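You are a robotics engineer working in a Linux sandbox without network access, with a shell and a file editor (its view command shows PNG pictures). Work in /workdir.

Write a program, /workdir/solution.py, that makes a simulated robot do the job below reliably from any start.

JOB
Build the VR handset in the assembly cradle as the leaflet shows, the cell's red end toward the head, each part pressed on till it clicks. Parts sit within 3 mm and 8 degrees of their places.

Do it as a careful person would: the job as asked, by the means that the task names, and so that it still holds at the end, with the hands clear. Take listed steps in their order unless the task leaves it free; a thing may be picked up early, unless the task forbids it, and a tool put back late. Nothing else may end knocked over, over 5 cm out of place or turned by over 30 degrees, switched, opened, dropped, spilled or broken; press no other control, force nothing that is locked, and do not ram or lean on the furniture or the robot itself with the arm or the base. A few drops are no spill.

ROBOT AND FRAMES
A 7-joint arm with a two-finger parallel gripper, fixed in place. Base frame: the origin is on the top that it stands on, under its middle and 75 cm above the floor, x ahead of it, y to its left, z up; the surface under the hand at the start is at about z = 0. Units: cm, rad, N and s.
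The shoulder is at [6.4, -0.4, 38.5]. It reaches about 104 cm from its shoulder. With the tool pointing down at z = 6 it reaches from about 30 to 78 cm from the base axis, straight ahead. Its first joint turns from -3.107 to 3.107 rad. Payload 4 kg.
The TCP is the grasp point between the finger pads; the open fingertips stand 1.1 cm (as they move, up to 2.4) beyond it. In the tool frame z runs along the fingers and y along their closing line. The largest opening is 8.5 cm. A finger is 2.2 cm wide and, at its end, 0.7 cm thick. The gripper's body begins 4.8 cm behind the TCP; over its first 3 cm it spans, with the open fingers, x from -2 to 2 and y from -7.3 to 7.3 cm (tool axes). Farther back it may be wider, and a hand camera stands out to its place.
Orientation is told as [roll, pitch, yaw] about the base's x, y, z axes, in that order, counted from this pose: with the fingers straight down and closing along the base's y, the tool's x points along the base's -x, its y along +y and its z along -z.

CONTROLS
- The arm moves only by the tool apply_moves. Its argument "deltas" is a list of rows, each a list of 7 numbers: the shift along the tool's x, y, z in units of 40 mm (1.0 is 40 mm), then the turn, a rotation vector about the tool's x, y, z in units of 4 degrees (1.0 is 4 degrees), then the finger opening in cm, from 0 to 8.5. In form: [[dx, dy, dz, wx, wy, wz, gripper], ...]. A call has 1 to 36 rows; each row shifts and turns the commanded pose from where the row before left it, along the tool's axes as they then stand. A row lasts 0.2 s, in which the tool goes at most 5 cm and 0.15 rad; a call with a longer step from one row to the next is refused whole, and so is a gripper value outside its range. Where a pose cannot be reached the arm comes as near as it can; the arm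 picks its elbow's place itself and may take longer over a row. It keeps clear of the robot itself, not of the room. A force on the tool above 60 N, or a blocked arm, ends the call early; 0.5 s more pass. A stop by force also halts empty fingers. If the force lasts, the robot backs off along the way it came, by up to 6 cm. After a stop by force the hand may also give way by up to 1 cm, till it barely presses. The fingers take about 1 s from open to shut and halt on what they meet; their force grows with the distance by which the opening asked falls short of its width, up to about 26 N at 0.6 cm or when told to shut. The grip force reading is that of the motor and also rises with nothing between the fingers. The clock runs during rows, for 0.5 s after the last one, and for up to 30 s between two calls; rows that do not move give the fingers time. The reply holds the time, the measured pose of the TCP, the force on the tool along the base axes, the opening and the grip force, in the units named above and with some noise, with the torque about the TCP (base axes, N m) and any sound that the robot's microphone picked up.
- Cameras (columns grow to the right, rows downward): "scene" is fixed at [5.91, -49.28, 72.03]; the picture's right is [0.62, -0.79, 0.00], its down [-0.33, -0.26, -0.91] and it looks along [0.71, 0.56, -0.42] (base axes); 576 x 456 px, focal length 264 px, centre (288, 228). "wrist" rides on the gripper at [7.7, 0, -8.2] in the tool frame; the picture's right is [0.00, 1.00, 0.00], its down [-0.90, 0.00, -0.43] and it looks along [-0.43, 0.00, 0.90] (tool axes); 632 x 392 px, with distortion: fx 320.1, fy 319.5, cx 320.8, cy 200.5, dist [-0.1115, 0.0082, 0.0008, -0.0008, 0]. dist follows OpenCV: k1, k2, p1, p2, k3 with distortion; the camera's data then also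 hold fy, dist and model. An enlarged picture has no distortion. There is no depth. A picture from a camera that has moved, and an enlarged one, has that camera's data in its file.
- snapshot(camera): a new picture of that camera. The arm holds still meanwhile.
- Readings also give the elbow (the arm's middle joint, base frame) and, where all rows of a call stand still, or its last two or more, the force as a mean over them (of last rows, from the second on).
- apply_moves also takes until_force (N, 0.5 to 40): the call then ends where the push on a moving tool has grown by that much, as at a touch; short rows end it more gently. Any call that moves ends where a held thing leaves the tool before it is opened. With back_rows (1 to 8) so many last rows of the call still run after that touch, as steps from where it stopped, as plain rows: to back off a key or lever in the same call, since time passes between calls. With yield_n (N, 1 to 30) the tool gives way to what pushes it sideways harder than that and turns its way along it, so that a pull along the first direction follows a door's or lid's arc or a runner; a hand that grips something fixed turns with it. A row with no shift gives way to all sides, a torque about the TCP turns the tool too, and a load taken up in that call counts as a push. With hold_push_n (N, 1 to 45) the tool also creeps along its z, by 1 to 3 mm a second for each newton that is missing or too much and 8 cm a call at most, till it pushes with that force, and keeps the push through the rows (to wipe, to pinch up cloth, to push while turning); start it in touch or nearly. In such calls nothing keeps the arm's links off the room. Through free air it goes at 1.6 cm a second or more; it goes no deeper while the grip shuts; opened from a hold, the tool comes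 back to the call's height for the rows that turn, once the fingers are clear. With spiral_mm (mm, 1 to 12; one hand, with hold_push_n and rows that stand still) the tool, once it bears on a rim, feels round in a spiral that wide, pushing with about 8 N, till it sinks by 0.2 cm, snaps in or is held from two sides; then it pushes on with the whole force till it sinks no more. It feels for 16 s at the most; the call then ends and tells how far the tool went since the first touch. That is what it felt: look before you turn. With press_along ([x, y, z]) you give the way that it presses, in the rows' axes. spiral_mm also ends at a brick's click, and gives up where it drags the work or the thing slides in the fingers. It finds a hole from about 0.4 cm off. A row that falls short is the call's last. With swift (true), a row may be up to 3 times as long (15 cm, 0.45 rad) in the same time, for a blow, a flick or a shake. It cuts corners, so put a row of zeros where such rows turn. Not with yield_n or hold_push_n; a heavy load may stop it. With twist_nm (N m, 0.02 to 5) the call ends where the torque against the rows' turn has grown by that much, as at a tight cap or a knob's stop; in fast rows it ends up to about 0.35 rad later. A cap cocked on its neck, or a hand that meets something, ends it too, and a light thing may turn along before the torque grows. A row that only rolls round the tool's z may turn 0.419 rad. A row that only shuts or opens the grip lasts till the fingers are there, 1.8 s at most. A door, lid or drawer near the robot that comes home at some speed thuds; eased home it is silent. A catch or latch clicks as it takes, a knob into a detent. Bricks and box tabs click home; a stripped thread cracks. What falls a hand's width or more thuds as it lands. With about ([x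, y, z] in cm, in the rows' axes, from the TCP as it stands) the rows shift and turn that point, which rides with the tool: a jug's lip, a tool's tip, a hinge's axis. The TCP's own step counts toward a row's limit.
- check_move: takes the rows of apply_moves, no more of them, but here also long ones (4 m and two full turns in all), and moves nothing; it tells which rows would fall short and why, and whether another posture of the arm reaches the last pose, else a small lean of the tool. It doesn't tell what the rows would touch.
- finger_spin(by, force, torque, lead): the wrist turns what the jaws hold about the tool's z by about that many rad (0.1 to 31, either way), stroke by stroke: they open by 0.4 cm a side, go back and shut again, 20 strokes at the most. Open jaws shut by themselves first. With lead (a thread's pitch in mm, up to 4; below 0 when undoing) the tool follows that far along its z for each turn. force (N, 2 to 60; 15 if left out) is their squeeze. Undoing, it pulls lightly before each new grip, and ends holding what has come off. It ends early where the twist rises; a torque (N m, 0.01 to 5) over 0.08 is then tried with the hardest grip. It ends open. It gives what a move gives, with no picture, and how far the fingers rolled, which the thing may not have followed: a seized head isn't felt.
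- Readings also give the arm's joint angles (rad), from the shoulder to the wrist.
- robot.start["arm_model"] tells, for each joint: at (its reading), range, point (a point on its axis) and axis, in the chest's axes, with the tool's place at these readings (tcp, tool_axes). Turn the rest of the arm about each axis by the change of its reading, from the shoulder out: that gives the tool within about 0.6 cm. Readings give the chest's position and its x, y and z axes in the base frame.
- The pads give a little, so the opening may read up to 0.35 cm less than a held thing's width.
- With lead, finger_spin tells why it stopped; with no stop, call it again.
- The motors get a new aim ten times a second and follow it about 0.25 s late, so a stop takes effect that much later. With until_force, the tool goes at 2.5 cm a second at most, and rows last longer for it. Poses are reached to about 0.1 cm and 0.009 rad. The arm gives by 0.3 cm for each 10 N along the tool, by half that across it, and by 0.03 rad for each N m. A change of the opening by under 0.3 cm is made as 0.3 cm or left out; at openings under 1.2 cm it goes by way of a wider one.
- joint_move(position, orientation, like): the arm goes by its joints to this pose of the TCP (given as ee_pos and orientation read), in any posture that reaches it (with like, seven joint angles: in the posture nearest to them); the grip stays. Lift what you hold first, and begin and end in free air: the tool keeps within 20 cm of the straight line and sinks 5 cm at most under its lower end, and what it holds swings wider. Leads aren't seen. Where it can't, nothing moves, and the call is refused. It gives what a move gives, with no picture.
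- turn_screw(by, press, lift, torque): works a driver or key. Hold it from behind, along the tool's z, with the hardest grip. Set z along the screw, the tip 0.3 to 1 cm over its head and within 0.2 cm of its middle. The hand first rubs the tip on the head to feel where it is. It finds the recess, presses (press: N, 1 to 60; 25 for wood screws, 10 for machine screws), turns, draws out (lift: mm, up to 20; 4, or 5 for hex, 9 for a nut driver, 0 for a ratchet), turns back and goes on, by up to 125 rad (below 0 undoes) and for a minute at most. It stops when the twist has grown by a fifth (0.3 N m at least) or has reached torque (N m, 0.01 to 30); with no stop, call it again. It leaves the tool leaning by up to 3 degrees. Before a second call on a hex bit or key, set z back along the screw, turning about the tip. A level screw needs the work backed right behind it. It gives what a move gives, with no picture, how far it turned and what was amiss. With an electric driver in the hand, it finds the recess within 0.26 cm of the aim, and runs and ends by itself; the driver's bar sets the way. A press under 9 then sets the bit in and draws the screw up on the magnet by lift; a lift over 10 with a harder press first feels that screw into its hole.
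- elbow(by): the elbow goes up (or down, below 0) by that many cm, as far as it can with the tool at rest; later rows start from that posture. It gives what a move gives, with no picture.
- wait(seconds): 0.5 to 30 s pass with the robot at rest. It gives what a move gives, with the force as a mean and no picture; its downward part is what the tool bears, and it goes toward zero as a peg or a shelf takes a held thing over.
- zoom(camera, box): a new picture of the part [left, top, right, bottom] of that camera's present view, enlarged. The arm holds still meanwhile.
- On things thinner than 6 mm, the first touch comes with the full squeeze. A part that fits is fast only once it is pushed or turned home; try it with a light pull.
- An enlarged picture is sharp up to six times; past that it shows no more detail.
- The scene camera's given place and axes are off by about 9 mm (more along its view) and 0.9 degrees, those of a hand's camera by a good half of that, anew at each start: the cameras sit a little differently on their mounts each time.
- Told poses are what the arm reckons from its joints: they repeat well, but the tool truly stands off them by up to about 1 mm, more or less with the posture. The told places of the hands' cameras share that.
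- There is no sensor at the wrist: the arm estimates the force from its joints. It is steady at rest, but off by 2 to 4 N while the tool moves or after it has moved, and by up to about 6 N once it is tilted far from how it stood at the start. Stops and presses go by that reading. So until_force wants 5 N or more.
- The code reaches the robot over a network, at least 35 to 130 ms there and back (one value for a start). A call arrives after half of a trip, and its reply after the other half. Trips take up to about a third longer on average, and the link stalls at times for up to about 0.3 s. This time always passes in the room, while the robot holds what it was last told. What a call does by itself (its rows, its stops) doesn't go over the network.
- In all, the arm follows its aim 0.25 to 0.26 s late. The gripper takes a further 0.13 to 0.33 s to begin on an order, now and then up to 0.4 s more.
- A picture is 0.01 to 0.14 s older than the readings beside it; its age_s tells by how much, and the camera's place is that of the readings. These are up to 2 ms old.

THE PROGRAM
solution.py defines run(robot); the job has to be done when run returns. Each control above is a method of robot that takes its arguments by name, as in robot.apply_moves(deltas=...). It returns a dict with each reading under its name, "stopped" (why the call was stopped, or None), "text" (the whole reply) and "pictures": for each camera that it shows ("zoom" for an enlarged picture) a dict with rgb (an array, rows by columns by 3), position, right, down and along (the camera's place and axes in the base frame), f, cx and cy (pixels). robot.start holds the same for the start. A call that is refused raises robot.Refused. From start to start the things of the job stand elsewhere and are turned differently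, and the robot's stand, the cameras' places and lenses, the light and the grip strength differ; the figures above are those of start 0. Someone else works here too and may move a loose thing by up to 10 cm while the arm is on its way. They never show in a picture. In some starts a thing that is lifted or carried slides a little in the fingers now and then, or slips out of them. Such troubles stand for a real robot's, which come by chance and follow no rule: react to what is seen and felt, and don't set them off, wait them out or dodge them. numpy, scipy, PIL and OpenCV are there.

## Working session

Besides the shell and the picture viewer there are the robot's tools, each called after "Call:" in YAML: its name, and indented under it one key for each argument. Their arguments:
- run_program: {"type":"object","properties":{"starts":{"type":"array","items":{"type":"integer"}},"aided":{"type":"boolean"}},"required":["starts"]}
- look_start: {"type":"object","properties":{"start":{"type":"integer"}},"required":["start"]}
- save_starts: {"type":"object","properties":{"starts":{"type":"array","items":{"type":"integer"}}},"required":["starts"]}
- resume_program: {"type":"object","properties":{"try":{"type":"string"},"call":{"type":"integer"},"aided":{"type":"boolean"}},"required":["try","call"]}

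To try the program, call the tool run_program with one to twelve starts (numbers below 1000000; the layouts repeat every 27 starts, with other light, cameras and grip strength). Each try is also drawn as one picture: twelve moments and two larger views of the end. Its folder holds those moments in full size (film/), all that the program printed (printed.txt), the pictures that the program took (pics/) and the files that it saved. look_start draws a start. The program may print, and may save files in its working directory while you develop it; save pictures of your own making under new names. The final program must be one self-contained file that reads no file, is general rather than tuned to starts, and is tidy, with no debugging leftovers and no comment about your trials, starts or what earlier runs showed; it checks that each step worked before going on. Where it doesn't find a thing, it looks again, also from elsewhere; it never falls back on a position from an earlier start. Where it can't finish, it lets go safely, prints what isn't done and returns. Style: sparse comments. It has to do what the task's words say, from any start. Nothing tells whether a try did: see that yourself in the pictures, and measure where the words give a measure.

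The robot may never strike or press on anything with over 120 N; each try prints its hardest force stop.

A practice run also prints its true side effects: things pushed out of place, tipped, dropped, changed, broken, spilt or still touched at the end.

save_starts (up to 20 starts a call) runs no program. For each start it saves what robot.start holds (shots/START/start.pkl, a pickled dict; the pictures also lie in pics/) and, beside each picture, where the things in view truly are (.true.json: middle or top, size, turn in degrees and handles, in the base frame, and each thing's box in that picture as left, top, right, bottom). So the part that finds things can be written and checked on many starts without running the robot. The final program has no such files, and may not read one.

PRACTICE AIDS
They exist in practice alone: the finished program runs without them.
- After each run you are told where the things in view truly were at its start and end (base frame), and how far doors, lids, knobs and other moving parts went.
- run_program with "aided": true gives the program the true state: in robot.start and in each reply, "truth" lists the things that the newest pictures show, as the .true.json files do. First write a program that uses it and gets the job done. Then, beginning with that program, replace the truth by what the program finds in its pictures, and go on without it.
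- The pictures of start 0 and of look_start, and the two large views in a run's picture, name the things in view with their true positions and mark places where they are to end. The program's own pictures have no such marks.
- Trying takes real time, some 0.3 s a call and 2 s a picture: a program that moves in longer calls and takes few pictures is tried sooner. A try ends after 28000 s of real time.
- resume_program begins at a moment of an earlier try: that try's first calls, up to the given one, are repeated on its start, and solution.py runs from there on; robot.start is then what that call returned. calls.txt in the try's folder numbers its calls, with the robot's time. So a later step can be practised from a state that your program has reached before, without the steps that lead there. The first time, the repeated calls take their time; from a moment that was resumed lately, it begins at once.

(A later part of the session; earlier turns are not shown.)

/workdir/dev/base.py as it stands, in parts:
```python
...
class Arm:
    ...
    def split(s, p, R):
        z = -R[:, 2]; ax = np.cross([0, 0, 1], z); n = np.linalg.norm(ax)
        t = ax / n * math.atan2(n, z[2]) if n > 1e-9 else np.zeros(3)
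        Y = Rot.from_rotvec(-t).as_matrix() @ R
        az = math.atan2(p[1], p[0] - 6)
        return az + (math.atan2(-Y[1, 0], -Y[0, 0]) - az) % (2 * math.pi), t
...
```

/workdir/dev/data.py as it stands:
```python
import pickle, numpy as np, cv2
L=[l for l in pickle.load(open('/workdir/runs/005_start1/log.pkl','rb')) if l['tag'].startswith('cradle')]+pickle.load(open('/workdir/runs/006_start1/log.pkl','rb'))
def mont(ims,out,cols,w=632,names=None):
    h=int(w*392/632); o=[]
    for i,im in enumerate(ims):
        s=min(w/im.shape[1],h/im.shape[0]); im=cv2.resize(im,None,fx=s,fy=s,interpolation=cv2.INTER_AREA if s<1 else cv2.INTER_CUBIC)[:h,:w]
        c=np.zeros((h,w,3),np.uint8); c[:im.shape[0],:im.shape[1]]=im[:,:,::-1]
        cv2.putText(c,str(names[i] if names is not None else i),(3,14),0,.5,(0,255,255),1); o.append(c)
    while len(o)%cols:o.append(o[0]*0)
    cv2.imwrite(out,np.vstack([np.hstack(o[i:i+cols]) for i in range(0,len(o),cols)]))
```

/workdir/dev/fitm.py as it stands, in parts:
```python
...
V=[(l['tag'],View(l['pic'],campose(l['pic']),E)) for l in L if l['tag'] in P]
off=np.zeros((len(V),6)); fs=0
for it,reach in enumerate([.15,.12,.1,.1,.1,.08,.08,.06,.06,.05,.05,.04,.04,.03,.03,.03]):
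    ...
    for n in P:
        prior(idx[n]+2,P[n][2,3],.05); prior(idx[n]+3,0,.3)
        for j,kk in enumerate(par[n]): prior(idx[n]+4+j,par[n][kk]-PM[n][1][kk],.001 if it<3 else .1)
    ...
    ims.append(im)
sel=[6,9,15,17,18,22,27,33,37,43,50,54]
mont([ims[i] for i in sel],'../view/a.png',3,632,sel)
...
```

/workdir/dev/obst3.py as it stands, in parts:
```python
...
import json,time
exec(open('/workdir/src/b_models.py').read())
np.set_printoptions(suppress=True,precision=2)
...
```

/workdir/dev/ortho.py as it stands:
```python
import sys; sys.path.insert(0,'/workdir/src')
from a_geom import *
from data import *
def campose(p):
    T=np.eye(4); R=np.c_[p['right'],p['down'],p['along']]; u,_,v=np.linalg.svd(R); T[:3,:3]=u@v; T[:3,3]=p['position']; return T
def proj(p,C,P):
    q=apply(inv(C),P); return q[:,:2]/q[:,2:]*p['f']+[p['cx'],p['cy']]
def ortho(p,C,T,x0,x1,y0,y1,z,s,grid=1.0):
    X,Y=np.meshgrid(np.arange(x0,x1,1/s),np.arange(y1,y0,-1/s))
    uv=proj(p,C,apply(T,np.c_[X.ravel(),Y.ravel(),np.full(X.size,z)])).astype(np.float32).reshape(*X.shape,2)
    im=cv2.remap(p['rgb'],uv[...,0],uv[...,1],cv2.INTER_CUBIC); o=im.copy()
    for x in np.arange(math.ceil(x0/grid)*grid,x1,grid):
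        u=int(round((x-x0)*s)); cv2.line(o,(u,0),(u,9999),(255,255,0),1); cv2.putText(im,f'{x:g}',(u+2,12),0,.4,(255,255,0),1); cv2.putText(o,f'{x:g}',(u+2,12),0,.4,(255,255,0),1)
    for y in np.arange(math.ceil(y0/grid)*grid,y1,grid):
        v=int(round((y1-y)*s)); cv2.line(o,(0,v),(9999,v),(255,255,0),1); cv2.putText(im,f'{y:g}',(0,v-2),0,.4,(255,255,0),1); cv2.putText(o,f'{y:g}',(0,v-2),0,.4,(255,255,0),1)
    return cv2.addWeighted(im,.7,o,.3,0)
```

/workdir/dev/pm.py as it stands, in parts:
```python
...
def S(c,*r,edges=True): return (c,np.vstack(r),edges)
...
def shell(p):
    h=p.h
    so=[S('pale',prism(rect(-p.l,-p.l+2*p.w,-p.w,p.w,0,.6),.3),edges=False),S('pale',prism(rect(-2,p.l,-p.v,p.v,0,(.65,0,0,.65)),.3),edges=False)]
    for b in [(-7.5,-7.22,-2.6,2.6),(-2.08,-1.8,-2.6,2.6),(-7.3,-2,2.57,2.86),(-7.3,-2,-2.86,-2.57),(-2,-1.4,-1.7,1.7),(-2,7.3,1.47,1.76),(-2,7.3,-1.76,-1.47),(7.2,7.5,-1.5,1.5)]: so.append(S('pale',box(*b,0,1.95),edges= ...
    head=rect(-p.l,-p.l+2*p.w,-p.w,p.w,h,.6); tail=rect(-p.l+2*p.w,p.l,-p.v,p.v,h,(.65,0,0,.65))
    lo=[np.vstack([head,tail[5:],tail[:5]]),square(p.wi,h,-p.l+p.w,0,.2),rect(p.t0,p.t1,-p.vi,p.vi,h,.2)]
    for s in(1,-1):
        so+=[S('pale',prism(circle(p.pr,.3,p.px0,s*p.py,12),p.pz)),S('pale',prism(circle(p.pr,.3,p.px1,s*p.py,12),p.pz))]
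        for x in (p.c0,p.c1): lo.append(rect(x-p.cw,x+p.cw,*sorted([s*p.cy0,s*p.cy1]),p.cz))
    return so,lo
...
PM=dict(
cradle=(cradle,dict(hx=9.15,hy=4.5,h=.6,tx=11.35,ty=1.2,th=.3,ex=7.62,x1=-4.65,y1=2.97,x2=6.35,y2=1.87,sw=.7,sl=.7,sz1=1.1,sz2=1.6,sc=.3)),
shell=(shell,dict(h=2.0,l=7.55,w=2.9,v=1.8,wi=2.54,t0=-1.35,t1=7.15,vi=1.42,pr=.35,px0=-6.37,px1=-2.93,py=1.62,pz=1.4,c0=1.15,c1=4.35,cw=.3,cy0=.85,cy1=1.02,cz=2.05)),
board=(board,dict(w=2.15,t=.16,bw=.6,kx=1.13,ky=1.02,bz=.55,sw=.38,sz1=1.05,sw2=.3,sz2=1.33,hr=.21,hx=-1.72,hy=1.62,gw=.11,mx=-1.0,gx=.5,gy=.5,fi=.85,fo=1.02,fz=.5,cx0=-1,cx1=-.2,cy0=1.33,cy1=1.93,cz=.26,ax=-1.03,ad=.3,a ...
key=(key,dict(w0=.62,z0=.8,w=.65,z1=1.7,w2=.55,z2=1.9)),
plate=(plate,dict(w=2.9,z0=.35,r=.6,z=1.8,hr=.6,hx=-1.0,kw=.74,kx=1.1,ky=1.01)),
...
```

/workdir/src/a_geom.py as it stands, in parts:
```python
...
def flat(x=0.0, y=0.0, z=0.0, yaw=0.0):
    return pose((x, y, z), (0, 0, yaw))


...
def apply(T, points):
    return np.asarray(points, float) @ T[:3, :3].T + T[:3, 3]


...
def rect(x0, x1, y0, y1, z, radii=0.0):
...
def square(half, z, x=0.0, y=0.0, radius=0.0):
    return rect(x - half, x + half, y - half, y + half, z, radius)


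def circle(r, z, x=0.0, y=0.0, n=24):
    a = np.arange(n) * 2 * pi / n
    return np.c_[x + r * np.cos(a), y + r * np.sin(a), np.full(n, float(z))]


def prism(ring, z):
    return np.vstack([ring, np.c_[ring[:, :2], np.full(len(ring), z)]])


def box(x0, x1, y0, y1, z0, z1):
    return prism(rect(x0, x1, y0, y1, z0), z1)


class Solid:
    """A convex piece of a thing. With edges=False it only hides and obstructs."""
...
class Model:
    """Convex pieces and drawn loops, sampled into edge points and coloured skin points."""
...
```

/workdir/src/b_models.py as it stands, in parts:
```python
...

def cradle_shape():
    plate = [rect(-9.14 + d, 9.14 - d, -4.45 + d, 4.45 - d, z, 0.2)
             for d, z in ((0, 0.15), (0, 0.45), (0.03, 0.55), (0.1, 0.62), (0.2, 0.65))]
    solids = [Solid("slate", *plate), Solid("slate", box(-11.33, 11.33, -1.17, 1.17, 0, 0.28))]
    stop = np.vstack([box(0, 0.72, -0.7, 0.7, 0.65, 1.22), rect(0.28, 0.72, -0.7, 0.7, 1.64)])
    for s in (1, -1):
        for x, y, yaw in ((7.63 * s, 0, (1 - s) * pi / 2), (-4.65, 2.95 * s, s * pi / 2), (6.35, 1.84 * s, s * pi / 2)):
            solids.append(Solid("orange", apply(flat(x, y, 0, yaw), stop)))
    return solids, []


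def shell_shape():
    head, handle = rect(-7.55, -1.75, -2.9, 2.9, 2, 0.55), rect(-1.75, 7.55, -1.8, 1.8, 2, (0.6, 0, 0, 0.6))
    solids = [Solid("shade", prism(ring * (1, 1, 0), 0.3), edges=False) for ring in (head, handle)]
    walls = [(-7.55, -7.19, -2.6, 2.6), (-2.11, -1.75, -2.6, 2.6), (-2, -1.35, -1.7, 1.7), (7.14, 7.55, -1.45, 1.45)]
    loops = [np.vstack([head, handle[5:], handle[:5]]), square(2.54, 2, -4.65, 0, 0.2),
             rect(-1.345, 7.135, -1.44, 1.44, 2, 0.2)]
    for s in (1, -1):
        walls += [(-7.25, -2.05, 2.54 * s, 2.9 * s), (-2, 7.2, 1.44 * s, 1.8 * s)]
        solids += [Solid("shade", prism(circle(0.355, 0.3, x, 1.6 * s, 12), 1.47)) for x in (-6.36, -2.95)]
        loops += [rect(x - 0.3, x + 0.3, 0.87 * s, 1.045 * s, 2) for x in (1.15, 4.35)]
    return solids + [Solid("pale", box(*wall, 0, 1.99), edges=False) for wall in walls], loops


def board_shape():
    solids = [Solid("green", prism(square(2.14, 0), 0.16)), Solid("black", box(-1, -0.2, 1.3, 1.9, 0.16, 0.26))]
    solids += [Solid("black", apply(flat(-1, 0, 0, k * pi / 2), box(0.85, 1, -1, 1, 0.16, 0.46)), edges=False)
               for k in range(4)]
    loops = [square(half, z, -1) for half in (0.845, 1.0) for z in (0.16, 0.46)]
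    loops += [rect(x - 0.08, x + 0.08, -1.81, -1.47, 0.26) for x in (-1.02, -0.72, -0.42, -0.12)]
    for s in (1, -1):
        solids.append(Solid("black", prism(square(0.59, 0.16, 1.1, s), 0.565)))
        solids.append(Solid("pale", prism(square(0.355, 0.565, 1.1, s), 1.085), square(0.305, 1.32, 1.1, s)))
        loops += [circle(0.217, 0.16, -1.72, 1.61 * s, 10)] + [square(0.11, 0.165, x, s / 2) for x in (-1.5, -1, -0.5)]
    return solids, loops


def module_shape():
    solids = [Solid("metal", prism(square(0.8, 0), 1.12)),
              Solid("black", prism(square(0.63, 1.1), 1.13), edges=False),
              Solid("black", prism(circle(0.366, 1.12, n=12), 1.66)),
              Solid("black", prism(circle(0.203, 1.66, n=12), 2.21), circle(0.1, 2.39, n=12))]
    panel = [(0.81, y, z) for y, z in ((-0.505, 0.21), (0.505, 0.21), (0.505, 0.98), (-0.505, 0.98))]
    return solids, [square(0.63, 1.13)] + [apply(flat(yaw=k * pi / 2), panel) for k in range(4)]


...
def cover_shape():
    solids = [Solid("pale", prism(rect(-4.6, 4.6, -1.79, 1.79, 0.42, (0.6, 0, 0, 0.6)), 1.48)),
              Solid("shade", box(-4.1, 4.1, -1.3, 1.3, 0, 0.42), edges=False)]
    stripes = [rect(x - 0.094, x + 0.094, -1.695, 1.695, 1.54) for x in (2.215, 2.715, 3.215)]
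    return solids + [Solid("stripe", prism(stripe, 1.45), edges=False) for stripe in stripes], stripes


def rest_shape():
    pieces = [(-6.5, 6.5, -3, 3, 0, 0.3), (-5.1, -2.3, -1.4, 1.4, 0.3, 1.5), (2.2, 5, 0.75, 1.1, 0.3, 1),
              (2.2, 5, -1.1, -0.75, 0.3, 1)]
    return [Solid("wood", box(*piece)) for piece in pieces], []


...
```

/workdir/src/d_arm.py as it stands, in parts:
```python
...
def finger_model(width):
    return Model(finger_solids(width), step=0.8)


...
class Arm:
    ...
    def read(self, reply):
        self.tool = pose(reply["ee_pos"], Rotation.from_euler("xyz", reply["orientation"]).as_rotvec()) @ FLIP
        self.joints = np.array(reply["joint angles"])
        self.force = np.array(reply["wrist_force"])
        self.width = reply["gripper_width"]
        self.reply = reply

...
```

View /workdir/view/a.png

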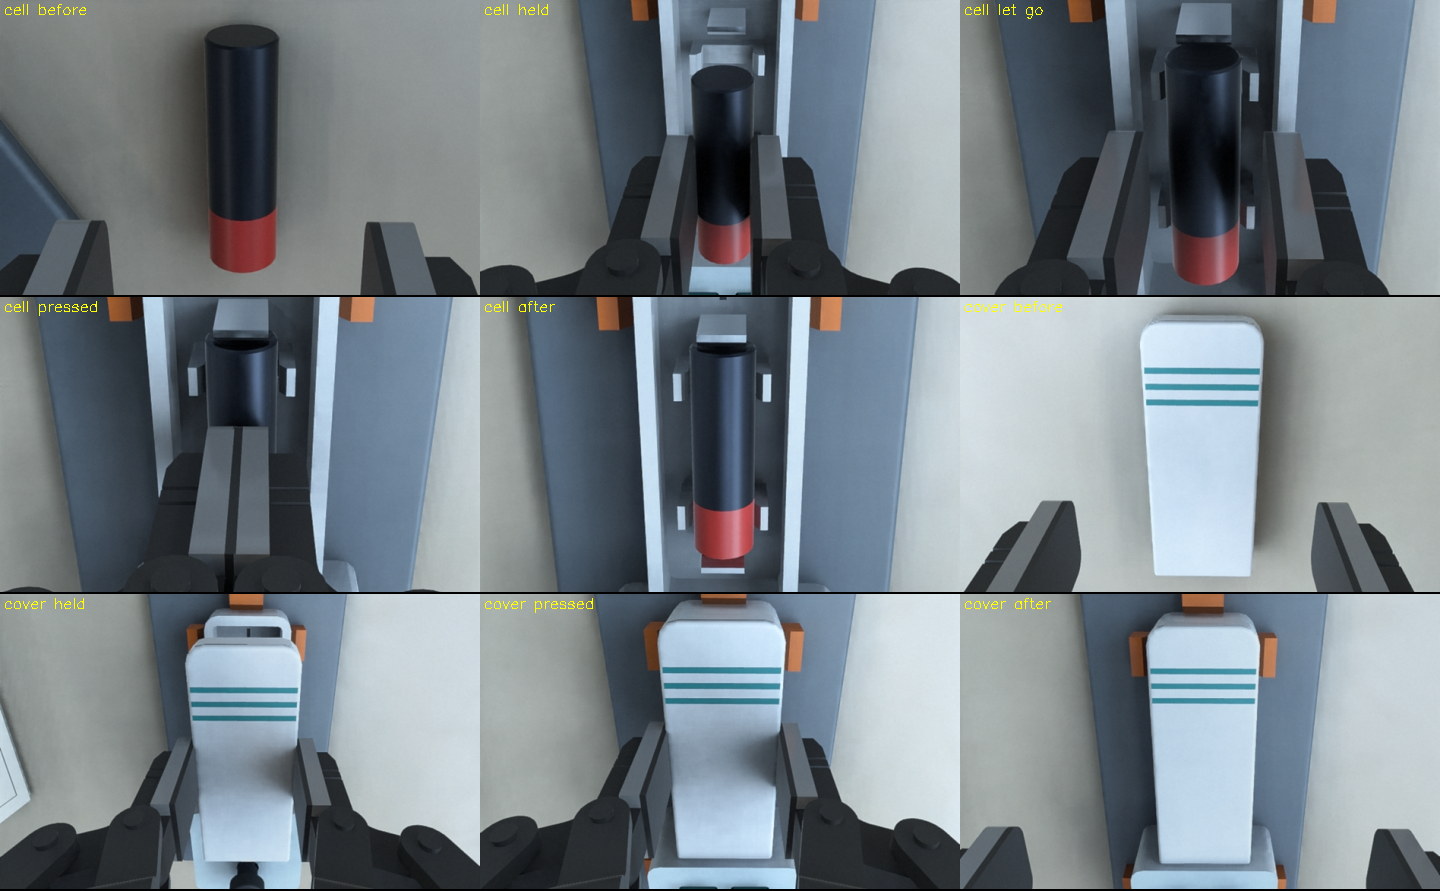

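```bash
cd /workdir/dev && cat > fit2.py <<'EOF'
from pm import *
import pm
from data import *
from ortho import campose
from scipy.spatial import cKDTree
import re
src=open('fitm.py').read()
A=pickle.load(open('../runs/009_start1/log.pkl','rb')); Bq=pickle.load(open('../runs/011_start1/log.pkl','rb'))
exec(open('../src/d_arm.py').read())
def shell(p):
    so,lo=pm.shell(p)
    so+=[S('metal',box(p.e0-.25,p.e0,-p.ew,p.ew,.3,p.ez),edges=False),S('metal',box(p.e1,p.e1+.25,-p.ew,p.ew,.3,p.ez),edges=False)]
    lo+=[rect(p.m0,p.m1,-.07,.07,p.fz), np.array([(p.qx+a,b,p.fz) for a,b in [(.07,.07),(.07,p.ql),(-.07,p.ql),(-.07,.07),(-p.ql,.07),(-p.ql,-.07),(-.07,-.07),(-.07,-p.ql),(.07,-p.ql),(.07,-.07),(p.ql,-.07),(p.ql,.07)]])]
    lo.append(lo[0]*(1,1,0))
    return so,lo
PM['shell']=(shell,dict(PM['shell'][1],pz=1.2,e0=.2,e1=5.3,ew=.4,ez=2.0,m0=5.9,m1=6.7,fz=.3,qx=-.65,ql=.4,cz=1.9))
PM['shell2']=PM['shell']
def plate(p):
    so,lo=pm.plate(p); return so+[S('shade',prism(square(p.lw,0),p.z0))],lo
def cover(p):
    so,lo=pm.cover(p); return so+[S('shade',box(-p.lx,p.lx,-p.ly,p.ly,0,p.z0))],lo
PM['plate']=(plate,dict(PM['plate'][1],z0=.7,lw=2.45))
PM['cover']=(cover,dict(PM['cover'][1],z0=.7,lx=4.15,ly=1.35))
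for l in A:
    n,w=l['tag'].split()
    if w=='before' and n!='key2': L.append(dict(l,tag=n))
    if l['tag'] in('shell after','board held'): L.append(dict(l,tag='shell2',blk=[(Model([Solid('a',box(-2.2,2.2,-2.2,2.2,0,1.4))]),flat(45.5,13.45,5.1),.1)] if 'board' in l['tag'] else []))
for l in Bq[:14:2]: L.append(dict(l,tag='shell2',blk=[(Model([Solid('a',box(-2.9,2.9,-2.9,2.9,0,1.4))]),flat(45.5,13.42,2.5),.1)]))
src=src.replace("par={n","P['shell2']=flat(50.16,13.42,.6)\npar={n").replace("off=np.zeros","""for (n,v),l in zip(V,[l for l in L if l['tag'] in P]):
    if 'tool' in l: v.blockers=[(finger_model(l['width']),l['tool'],.1)]+l.get('blk',[])
off=np.zeros""").replace("P[n][2,3],.05","P[n][2,3]-(.6 if n=='shell2' else 0),.01").replace("sel=[6,9,15,17,18,22,27,33,37,43,50,54]","print([(i,n) for i,(n,v) in enumerate(V)][54:]); sel=[15,17,56,58,63,66,67,30,33,34,48,50]")
exec(src)
EOF
rm -f ../view/a.png; time python3 fit2.py
```

```text
[ 0.4532  0.2928  0.2992 -0.0035 -0.0013 -0.0079] -0.00468331129654521 [0.0118 0.0124 0.0112 0.0002 0.0002 0.0001]
cradle [ 5.0136e+01  1.3386e+01 -3.0000e-03] -0.0 0.25 hx=9.139 hy=4.450 h=0.645 tx=11.330 ty=1.170 th=0.274 ex=7.611 x1=-4.656 y1=2.921 x2=6.338 y2=1.817 sw=0.739 sl=0.703 sz1=1.207 sz2=1.637 sc=0.296
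shell [ 7.8090e+01  1.6875e+01 -2.0000e-03] 23.4 0.12 h=1.770 l=7.523 w=2.894 v=1.796 wi=2.532 t0=-1.335 t1=7.114 vi=1.435 pr=0.356 px0=-6.342 px1=-2.943 py=1.596 pz=1.226 c0=1.144 c1=4.328 cw=0.307 cy0=0.870 cy1=1.043 cz=1.779 e0=0.200 e1=5.300 ew=0.400 ez=2.000 m0=5.905 m1=6.710 fz=0.395 qx=-0.698 ql=0.404
board [5.0166e+01 5.5510e+00 5.0000e-03] 43.4 0.4 w=2.137 t=0.181 bw=0.592 kx=1.101 ky=0.999 bz=0.575 sw=0.354 sz1=1.048 sw2=0.350 sz2=1.192 hr=0.225 hx=-1.714 hy=1.607 gw=0.110 mx=-1.005 gx=0.501 gy=0.501 fi=0.844 fo=0.997 fz=0.468 cx0=-1.001 cx1=-0.206 cy0=1.294 cy1=1.905 cz=0.270 ax=-1.022 ad=0.299 ay0=-1.810 ay1=-1.473 az=0.269
key [ 4.1457e+01 -2.2690e+00  4.0000e-03] 15.4 0.13 w0=0.649 z0=0.799 w=0.651 z1=1.782 w2=0.530 z2=1.904
plate [ 5.2369e+01 -5.7900e+00 -3.0000e-03] 24.3 0.11 w=2.898 z0=0.429 r=0.515 z=1.825 hr=0.612 hx=-0.996 kw=0.736 kx=1.097 ky=0.995 lw=2.458
cap [53.798 20.269 -0.   ] -4.7 0.41 r0=0.549 z0=0.698 r=0.904 z=1.566
cell [4.1436e+01 4.9900e+00 8.0000e-03] -30.6 0.17 r=0.679 x0=-2.329 x1=-1.089
cover [70.943 -3.813 -0.   ] 160.1 0.17 l=4.595 w=1.789 z0=0.674 r=0.600 z=1.453 sx=2.715 sd=0.499 sw=0.094 sy=1.696 sz=1.519 lx=4.150 ly=1.286
module [1.8037e+01 2.3948e+01 9.0000e-03] 174.7 0.24 w=0.805 z=1.119 r0=0.369 z1=1.761 r1=0.208 z2=2.206 r2=0.103 z3=2.377 wi=0.630 bw=0.507 b0=0.209 b1=0.985
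shell2 [50.146 13.441  0.6  ] -0.2 0.66 h=1.903 l=7.484 w=2.869 v=1.772 wi=2.512 t0=-1.322 t1=7.127 vi=1.412 pr=0.358 px0=-6.374 px1=-2.930 py=1.602 pz=1.183 c0=1.152 c1=4.338 cw=0.281 cy0=0.855 cy1=1.027 cz=1.879 e0=0.200 e1=5.300 ew=0.400 ez=2.000 m0=5.899 m1=6.709 fz=0.303 qx=-0.695 ql=0.411
[(54, 'module'), (55, 'shell'), (56, 'shell2'), (57, 'board'), (58, 'shell2'), (59, 'module'), (60, 'key'), (61, 'plate'), (62, 'cap'), (63, 'shell2'), (64, 'shell2'), (65, 'shell2'), (66, 'shell2'), (67, 'shell2'), (68, 'shell2'), (69, 'shell2')]
real	0m18.373s
user	0m30.513s
sys	0m0.543s
```

View /workdir/view/a.png

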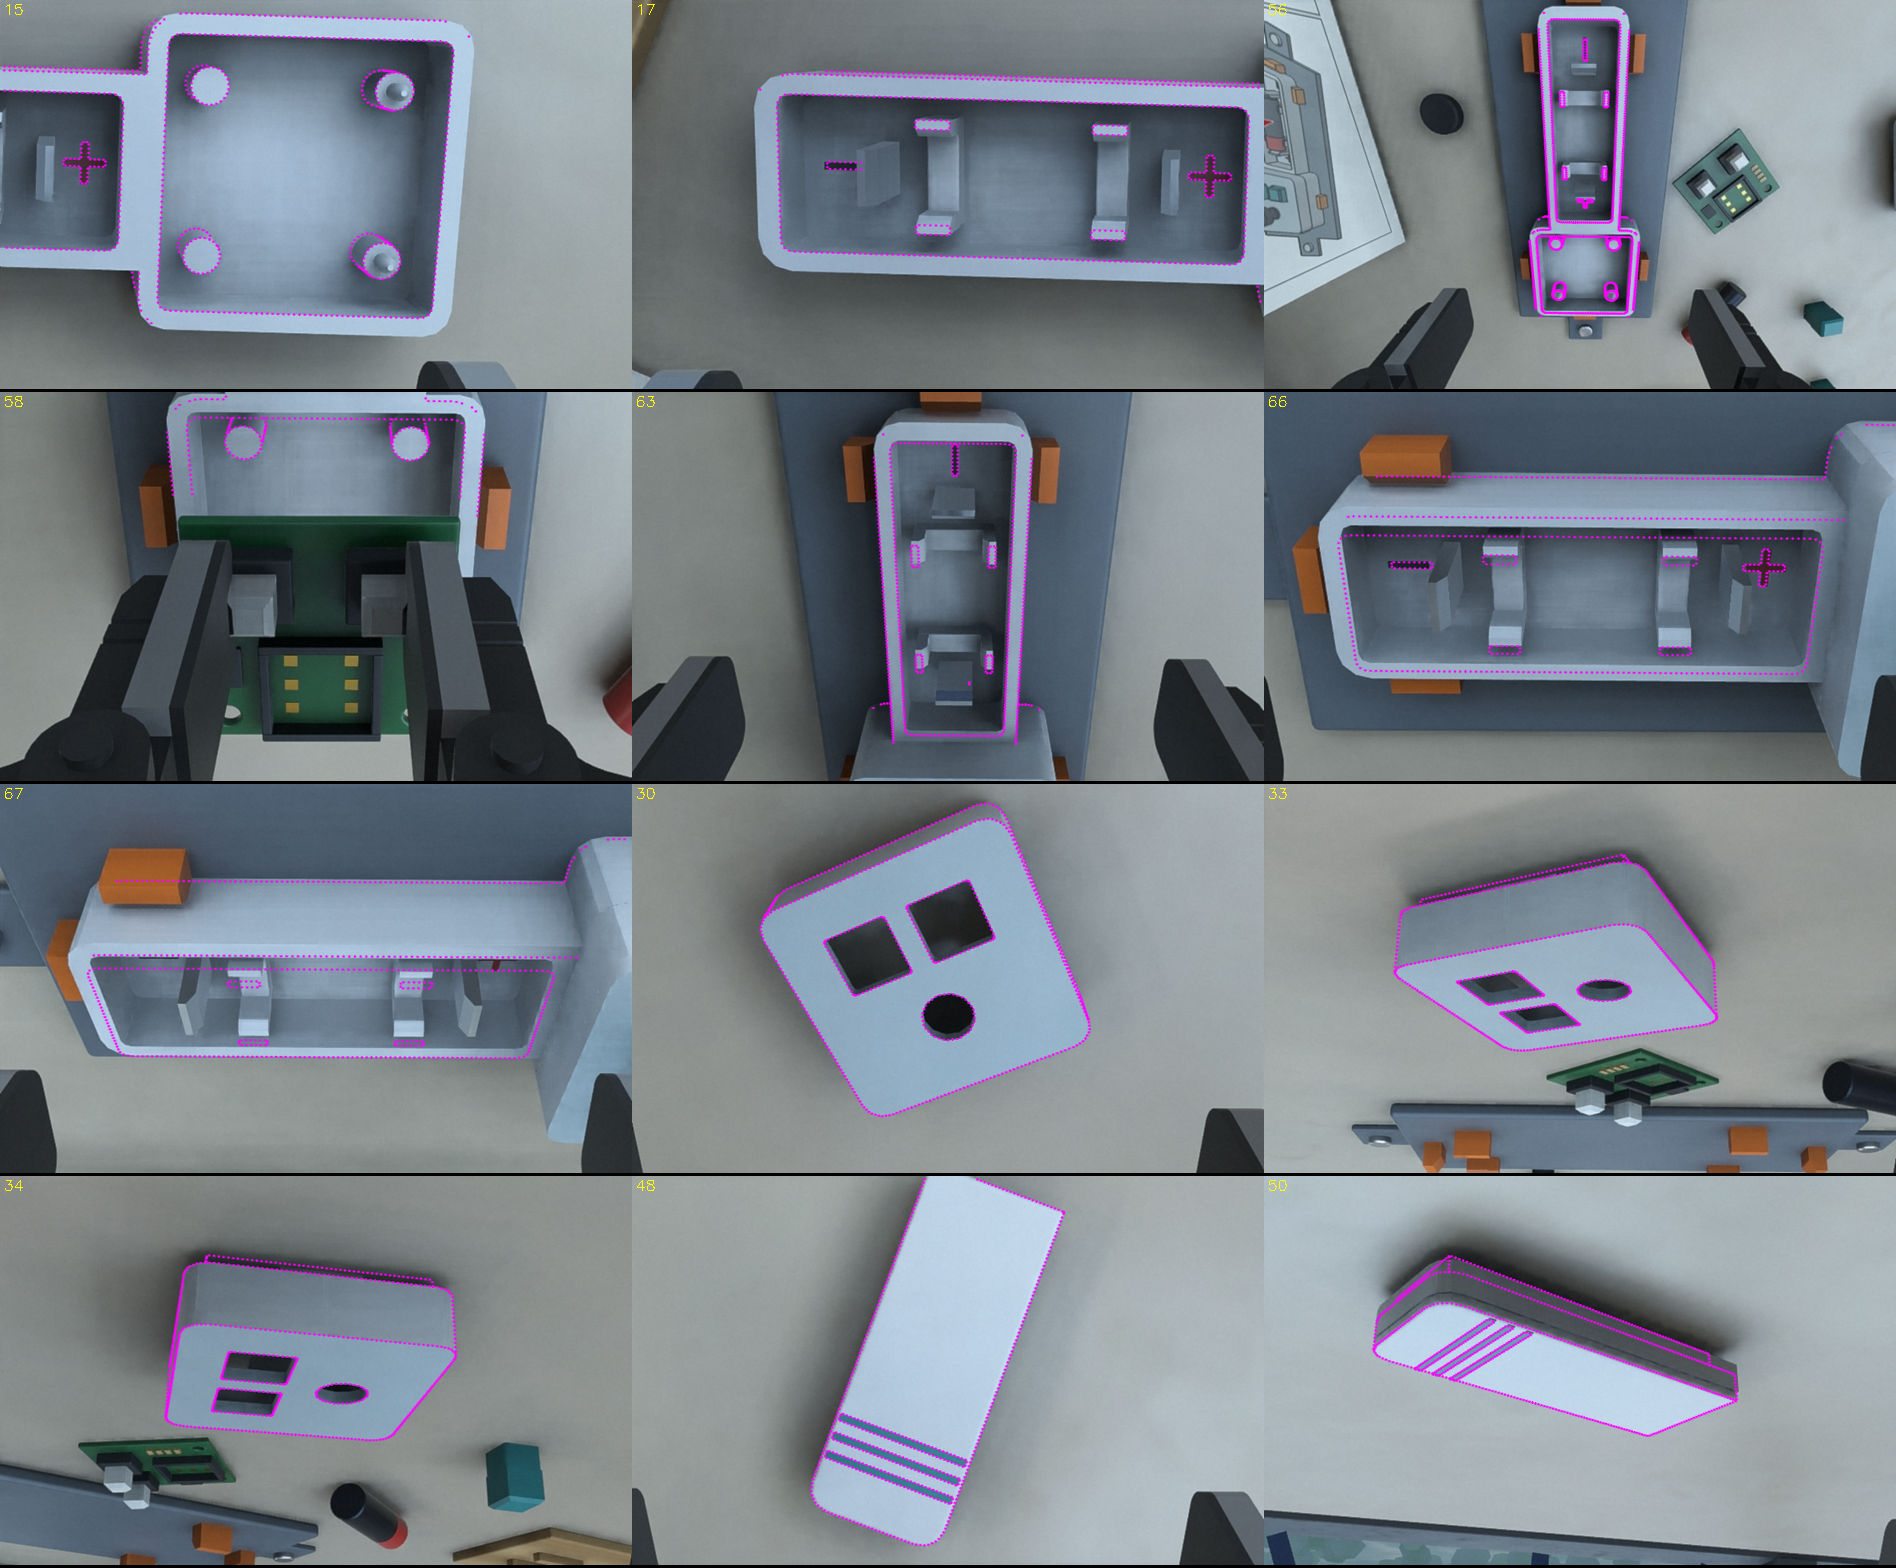

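```bash
cd /workdir/dev && sed -i 's/box(\*b,0,1.95)/box(*b,0,1.6)/' pm.py && sed -i "s/ql=.4,cz=1.9/ql=.4,cz=1.65,h=1.7/; s/z0=.7,lw/z0=.42,lw/; s/z0=.7,lx/z0=.42,lx/; s/sel=\[15,17,56,58,63,66,67,30,33,34,48,50\]/sel=[15,17,58,63,67,57,22,50,40]/" fit2.py && sed -i "s/^PM\['shell2'\]/PM['board'][1].update(sw=.355,sz1=1.1,sw2=.27,sz2=1.33)\nPM['shell2']/" fit2.py && rm -f ../view/a.png; python3 fit2.py
```

```text
[ 0.4591  0.2713  0.3187 -0.0044 -0.0015 -0.0081] -0.003692697750736999 [0.0133 0.0129 0.0116 0.0002 0.0002 0.0001]
cradle [ 5.0134e+01  1.3432e+01 -3.0000e-03] -0.0 0.19 hx=9.139 hy=4.495 h=0.614 tx=11.322 ty=1.200 th=0.271 ex=7.609 x1=-4.652 y1=2.957 x2=6.327 y2=1.859 sw=0.737 sl=0.703 sz1=1.194 sz2=1.620 sc=0.296
shell [78.085 16.885 -0.   ] 23.4 0.09 h=1.653 l=7.556 w=2.906 v=1.805 wi=2.543 t0=-1.343 t1=7.140 vi=1.441 pr=0.356 px0=-6.359 px1=-2.952 py=1.600 pz=1.148 c0=1.148 c1=4.350 cw=0.309 cy0=0.871 cy1=1.049 cz=1.625 e0=0.200 e1=5.300 ew=0.400 ez=2.000 m0=5.904 m1=6.706 fz=0.340 qx=-0.702 ql=0.404
board [5.0168e+01 5.5500e+00 5.0000e-03] 43.4 0.38 w=2.135 t=0.175 bw=0.592 kx=1.099 ky=0.998 bz=0.568 sw=0.353 sz1=1.150 sw2=0.247 sz2=1.338 hr=0.225 hx=-1.711 hy=1.605 gw=0.110 mx=-1.003 gx=0.501 gy=0.500 fi=0.843 fo=0.995 fz=0.464 cx0=-0.997 cx1=-0.206 cy0=1.293 cy1=1.901 cz=0.270 ax=-1.020 ad=0.299 ay0=-1.807 ay1=-1.470 az=0.265
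key [ 4.1456e+01 -2.2710e+00  4.0000e-03] 15.4 0.13 w0=0.647 z0=0.797 w=0.650 z1=1.777 w2=0.529 z2=1.900
plate [52.369 -5.79  -0.   ] 24.3 0.11 w=2.894 z0=0.412 r=0.515 z=1.808 hr=0.612 hx=-0.995 kw=0.735 kx=1.096 ky=0.994 lw=2.461
cap [53.798 20.27   0.   ] -4.7 0.39 r0=0.548 z0=0.696 r=0.902 z=1.564
cell [4.1432e+01 4.9920e+00 7.0000e-03] -30.6 0.16 r=0.677 x0=-2.320 x1=-1.082
cover [ 7.0951e+01 -3.7950e+00 -1.0000e-03] 160.1 0.18 l=4.590 w=1.787 z0=0.378 r=0.598 z=1.444 sx=2.711 sd=0.498 sw=0.094 sy=1.693 sz=1.519 lx=4.152 ly=1.348
module [1.8037e+01 2.3947e+01 1.0000e-02] 174.7 0.22 w=0.804 z=1.117 r0=0.369 z1=1.766 r1=0.208 z2=2.200 r2=0.104 z3=2.371 wi=0.629 bw=0.506 b0=0.209 b1=0.982
shell2 [50.142 13.427  0.605] -0.2 0.16 h=1.685 l=7.527 w=2.906 v=1.800 wi=2.540 t0=-1.335 t1=7.111 vi=1.435 pr=0.357 px0=-6.381 px1=-2.930 py=1.599 pz=1.177 c0=1.144 c1=4.329 cw=0.308 cy0=0.867 cy1=1.044 cz=1.668 e0=0.200 e1=5.300 ew=0.400 ez=2.000 m0=5.920 m1=6.729 fz=0.389 qx=-0.701 ql=0.405
[(54, 'module'), (55, 'shell'), (56, 'shell2'), (57, 'board'), (58, 'shell2'), (59, 'module'), (60, 'key'), (61, 'plate'), (62, 'cap'), (63, 'shell2'), (64, 'shell2'), (65, 'shell2'), (66, 'shell2'), (67, 'shell2'), (68, 'shell2'), (69, 'shell2')]
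```

View /workdir/view/a.png

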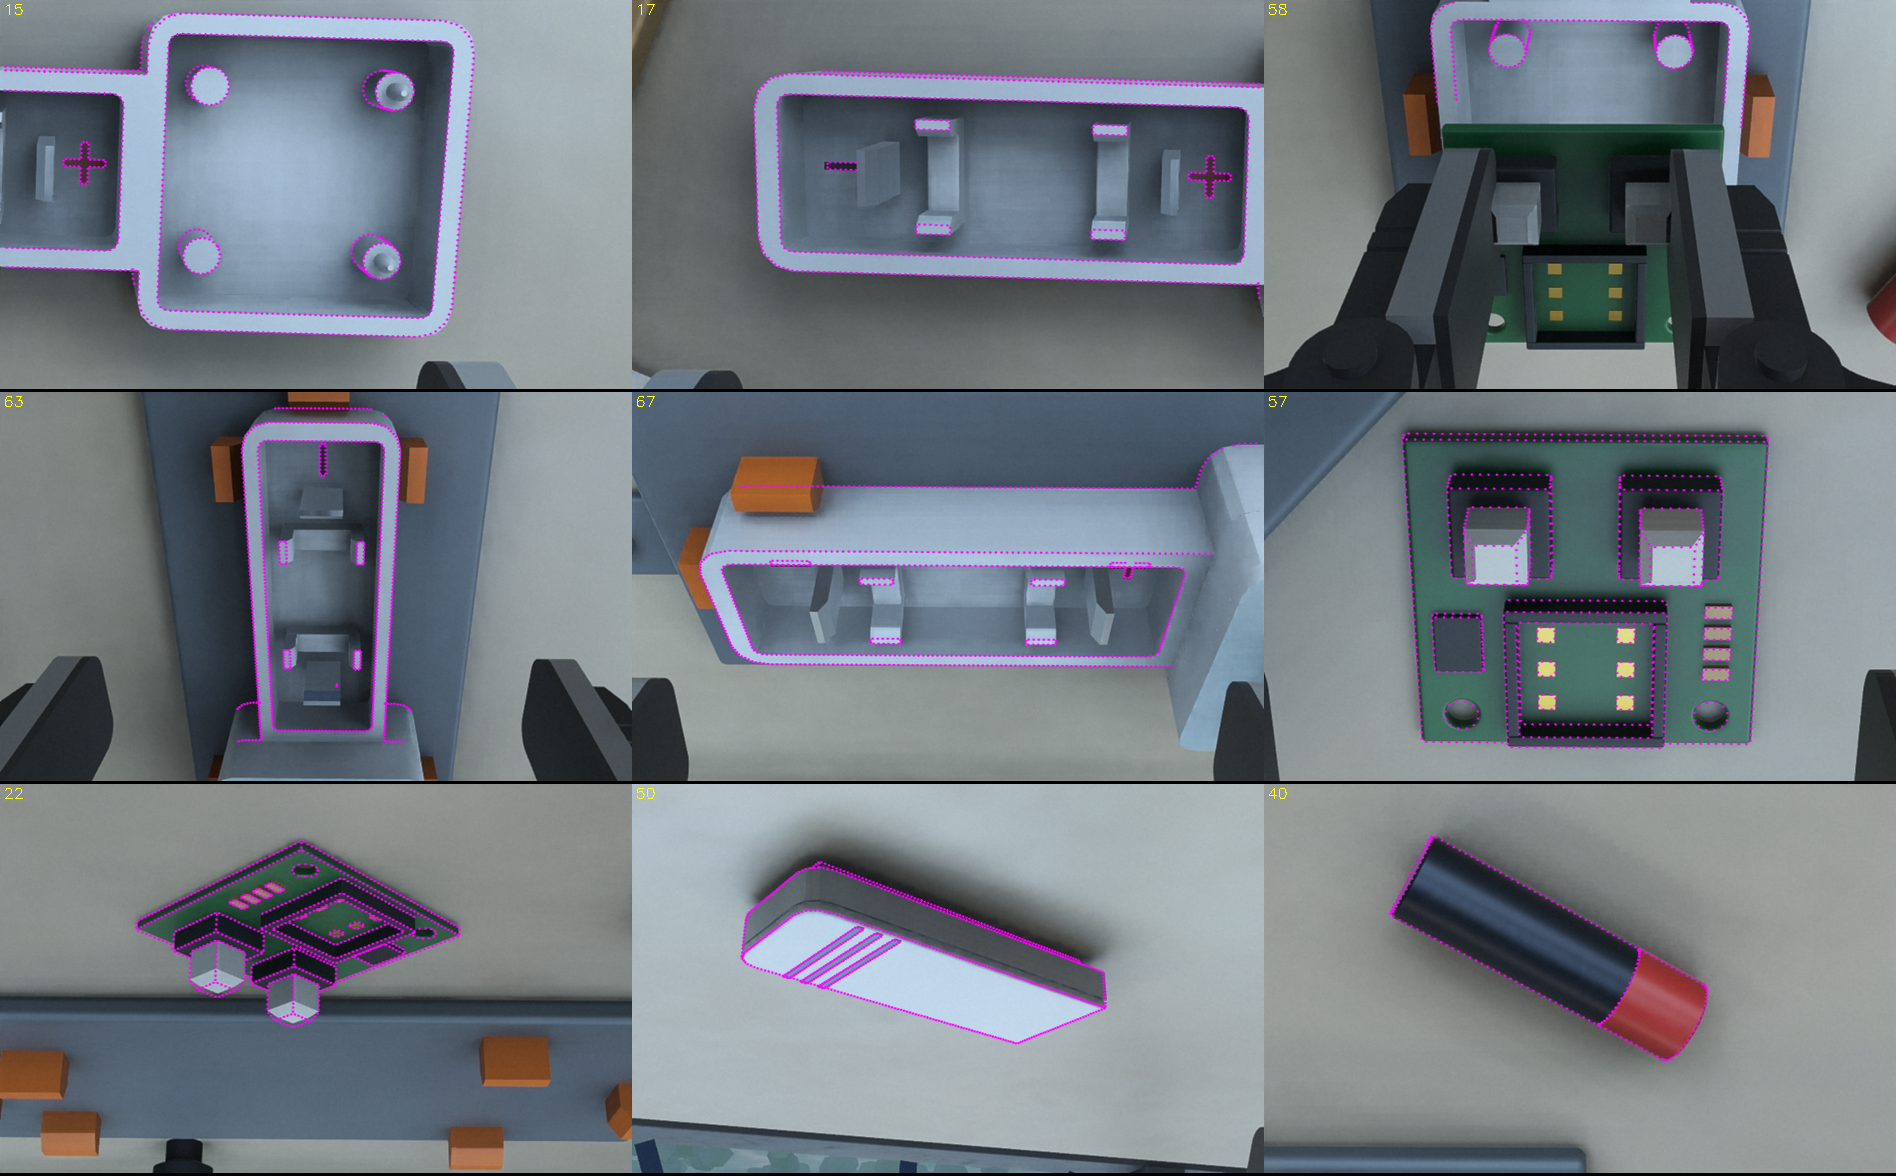

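```bash
cd /workdir && python3 - <<'EOF'
s=open('src/b_models.py').read()
a=s.index('def cradle_shape'); b=s.index('def board_shape')
s=s[:a]+'''def cradle_shape():
    plate = [rect(-9.15 + d, 9.15 - d, -4.5 + d, 4.5 - d, z, 0.2)
             for d, z in ((0, 0.15), (0, 0.41), (0.03, 0.51), (0.1, 0.58), (0.2, 0.6))]
    solids = [Solid("slate", *plate), Solid("slate", box(-11.33, 11.33, -1.2, 1.2, 0, 0.28))]
    stop = np.vstack([box(0, 0.74, -0.7, 0.7, 0.6, 1.19), rect(0.3, 0.74, -0.7, 0.7, 1.61)])
    for s in (1, -1):
        for x, y, yaw in ((7.61 * s, 0, (1 - s) * pi / 2), (-4.65, 2.96 * s, s * pi / 2), (6.34, 1.86 * s, s * pi / 2)):
            solids.append(Solid("orange", apply(flat(x, y, 0, yaw), stop)))
    return solids, []


def shell_shape():
    head, handle = rect(-7.55, -1.75, -2.9, 2.9, 0, 0.58), rect(-1.75, 7.55, -1.8, 1.8, 0, (0.62, 0, 0, 0.62))
    solids = [Solid("shade", prism(ring, 0.35), edges=False) for ring in (head, handle)]
    walls = [(-7.54, -7.2, -2.5, 2.5), (-2.1, -1.76, -2.5, 2.5), (-2, -1.35, -1.7, 1.7), (7.15, 7.54, -1.4, 1.4)]
    foot = np.vstack([head, handle[5:], handle[:5]])
    plus = [apply(flat(-0.7, 0, 0.38, k * pi / 2), [(0.07, -0.07, 0), (0.4, -0.07, 0), (0.4, 0.07, 0)]) for k in range(4)]
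    loops = [foot, foot + (0, 0, 1.7), square(2.54, 1.7, -4.65, 0, 0.2), rect(-1.34, 7.135, -1.44, 1.44, 1.7, 0.2),
             np.vstack(plus), rect(5.9, 6.7, -0.07, 0.07, 0.38)]
    for s in (1, -1):
        walls += [(-7.15, -2.15, 2.55 * s, 2.89 * s), (-2, 7.15, 1.45 * s, 1.79 * s)]
        solids += [Solid("shade", prism(circle(0.355, 0.3, x, 1.6 * s, 12), 1.2)) for x in (-6.36, -2.95)]
        solids.append(Solid("shade", box(2.75 + 2.57 * s, 2.75 + 2.82 * s, -0.4, 0.4, 0.3, 1.9), edges=False))
        loops += [rect(x - 0.305, x + 0.305, 0.87 * s, 1.045 * s, 1.68) for x in (1.15, 4.35)]
    return solids + [Solid("pale", box(*wall, 0, 1.69), edges=False) for wall in walls], loops


'''+s[b:]
s=s.replace('prism(square(0.355, 0.565, 1.1, s), 1.085), square(0.305, 1.32, 1.1, s)','prism(square(0.353, 0.565, 1.1, s), 1.13), square(0.2, 1.32, 1.1, s)')
s=s.replace('circle(0.366, 1.12, n=12), 1.66','circle(0.366, 1.12, n=12), 1.75').replace('circle(0.203, 1.66','circle(0.205, 1.75')
s=s.replace('(2.2, 5, 0.75, 1.1, 0.3, 1)','(2.2, 5, 0.7, 1, 0.3, 1)').replace('(2.2, 5, -1.1, -0.75, 0.3, 1)','(2.2, 5, -1, -0.7, 0.3, 1)')
s=s.replace('0.42, (0.6, 0, 0, 0.6)), 1.48)','0.4, (0.6, 0, 0, 0.6)), 1.47)').replace('box(-4.1, 4.1, -1.3, 1.3, 0, 0.42)','box(-4.15, 4.15, -1.35, 1.35, 0, 0.4)').replace('1.695, 1.54)','1.695, 1.53)')
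open('src/b_models.py','w').write(s)
EOF
rm -f view/a.png; python3 - <<'EOF'
import pickle,json,numpy as np,math,cv2
im=np.full((900,700,3),255,np.uint8)
px=lambda x,y:(int(150+x*5),int(480-y*5))
for n in range(27):
    s=pickle.load(open(f'/workdir/shots/{n}/start.pkl','rb')); x,y,z=s['ee_pos']
    T={}
    for c in('scene','wrist'):
        for t in json.load(open(f'/workdir/shots/{n}/pics/000_{c}.true.json'))['things']: T[t['name']+str(t['centre'])]=t
    lf=[t for t in T.values() if t['name']=='leaflet']
    print(n,'r %.0f az %.0f z %.0f'%(math.hypot(x-6,y),math.degrees(math.atan2(y,x-6)),z),np.round(s['joint angles'],1),s['chest position'],[(t['centre'][:2],t['yaw']) for t in lf], [t['foot_top_z'][0] for t in lf])
    cv2.circle(im,px(x,y),4,(0,0,255),-1)
    for t in T.values():
        if t['name'] in('lower shell','circuit board','stick module','square key','face plate','thumb cap','battery cell','battery cover'): cv2.circle(im,px(*t['centre'][:2]),3,(0,0,0),-1)
    for t in lf:
        a=math.radians(t['yaw']); c=t['centre']; cv2.line(im,px(c[0]-21*math.cos(a),c[1]-21*math.sin(a)),px(c[0]+21*math.cos(a),c[1]+21*math.sin(a)),(255,0,0),1)
for r in(20,40,60,80): cv2.circle(im,px(6,0),r*5,(200,200,200),1)
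cv2.imwrite('/workdir/view/a.png',im)
p=pickle.load(open('/workdir/shots/0/start.pkl','rb'))['pictures']['scene']
for u,v in((195,192),(305,174)):
    d=p['along']+p['right']*(u-p['cx'])/p['f']+p['down']*(v-p['cy'])/p['f']; print(p['position']+d*(45-p['position'][1])/d[1])
EOF
```

```text
0 r 42 az 51 z 26 [ 0.8  0.4 -0.2  1.8  0.1  0.9  2.2] [-0.01, 0.01, 38.48] [([57.6, 36.1], -3.0)] [0.0]
1 r 40 az 13 z 35 [-0.3  0.4 -0.8  1.7  0.3  1.2  2.6] [0.02, -0.0, 38.47] [([67.6, 30.6], 1.0)] [0.0]
2 r 48 az -12 z 28 [ 0.3  0.6  0.8  1.6 -0.5  1.1 -2.5] [0.01, 0.02, 38.48] [] []
3 r 41 az 62 z 24 [ 1.   0.4 -0.1  1.9  0.1  0.8  2. ] [0.01, -0.01, 38.48] [([59.2, 46.1], 1.0)] [0.0]
4 r 43 az 63 z 25 [ 1.   0.5 -0.2  1.8  0.1  0.9  2. ] [0.02, 0.0, 38.48] [([52.7, 41.0], -2.0)] [0.0]
5 r 48 az -6 z 35 [ 0.4  0.5  0.8  1.5 -0.4  1.3 -2.7] [0.0, -0.01, 38.47] [] []
6 r 38 az 22 z 25 [-0.1  0.5 -0.7  1.9  0.4  0.9  2.4] [0.01, -0.02, 38.47] [([62.1, 3.7], -44.0)] [0.0]
7 r 48 az 11 z 26 [-0.4  0.8 -1.   1.6  0.7  1.2  2.4] [-0.0, 0.0, 38.47] [([62.2, 46.4], -1.0)] [0.0]
8 r 53 az 72 z 26 [ 1.2  0.6 -0.1  1.4  0.1  1.1  1.9] [0.01, -0.01, 38.5] [([54.0, 46.2], -2.0)] [0.0]
9 r 49 az 20 z 34 [-0.1  0.6 -0.8  1.4  0.5  1.3  2.4] [-0.0, 0.01, 38.48] [([62.0, 40.8], 0.0)] [0.0]
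10 r 44 az -72 z 25 [-1.2  0.5  0.1  1.8 -0.   0.9 -1.9] [0.01, 0.01, 38.47] [([34.3, -44.3], 180.0)] [0.0]
11 r 43 az 19 z 30 [-0.2  0.5 -0.8  1.7  0.4  1.1  2.4] [-0.01, -0.0, 38.49] [([63.9, -11.9], -44.0)] [0.0]
12 r 49 az -17 z 30 [ 0.2  0.6  0.8  1.6 -0.4  1.2 -2.5] [-0.02, 0.01, 38.48] [] []
13 r 50 az 75 z 30 [ 1.2  0.5 -0.1  1.5  0.1  1.1  1.8] [0.0, -0.01, 38.46] [([48.8, 44.2], 0.0)] [0.0]
14 r 50 az -34 z 35 [-0.4  0.5  0.4  1.4 -0.2  1.3 -2.4] [0.0, 0.01, 38.46] [([64.9, -18.0], -51.0)] [0.0]
15 r 51 az 62 z 26 [ 1.   0.6 -0.1  1.5  0.1  1.1  2. ] [-0.01, -0.0, 38.47] [([62.0, 35.8], 0.0)] [0.0]
16 r 45 az 87 z 30 [ 1.4  0.4 -0.1  1.6  0.1  1.1  1.6] [-0.02, -0.01, 38.5] [] []
17 r 49 az -28 z 32 [-0.2  0.5  0.5  1.5 -0.3  1.2 -2.4] [0.01, 0.02, 38.48] [] []
18 r 42 az -29 z 27 [-0.2  0.4  0.4  1.8 -0.2  0.9 -2.4] [-0.02, 0.01, 38.48] [([69.2, -3.2], -44.0)] [0.0]
19 r 40 az 25 z 26 [-0.   0.5 -0.6  1.9  0.3  0.9  2.4] [0.01, 0.02, 38.47] [([50.9, 40.5], 0.0)] [0.0]
20 r 50 az 49 z 34 [ 0.9  0.5  0.1  1.4 -0.   1.2  2.3] [0.01, 0.0, 38.47] [([61.7, 45.9], 1.0)] [0.0]
21 r 48 az -2 z 30 [ 0.7  0.9  1.5  1.6 -0.9  1.5 -2.3] [0.02, -0.0, 38.47] [] []
22 r 49 az 32 z 32 [ 0.3  0.5 -0.4  1.5  0.2  1.2  2.4] [0.01, -0.01, 38.46] [([54.6, 36.3], -5.0)] [0.0]
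23 r 49 az 32 z 35 [ 0.3  0.5 -0.4  1.4  0.2  1.3  2.4] [-0.03, -0.0, 38.48] [([64.5, 41.1], 2.0)] [0.0]
24 r 49 az 18 z 30 [-0.2  0.6 -0.8  1.5  0.5  1.2  2.4] [0.01, 0.0, 38.47] [([64.2, 42.8], -4.0)] [0.0]
25 r 50 az 40 z 32 [ 0.6  0.5 -0.2  1.4  0.1  1.2  2.4] [0.01, -0.01, 38.48] [([45.3, 45.5], 2.0)] [0.0]
26 r 44 az 47 z 27 [ 0.7  0.5 -0.2  1.7  0.1  0.9  2.2] [-0.01, 0.0, 38.48] [([62.0, 37.2], 0.0)] [0.0]
[64.2845346  45.         39.45908249]
[143.6389774   45.          31.83096978]
```

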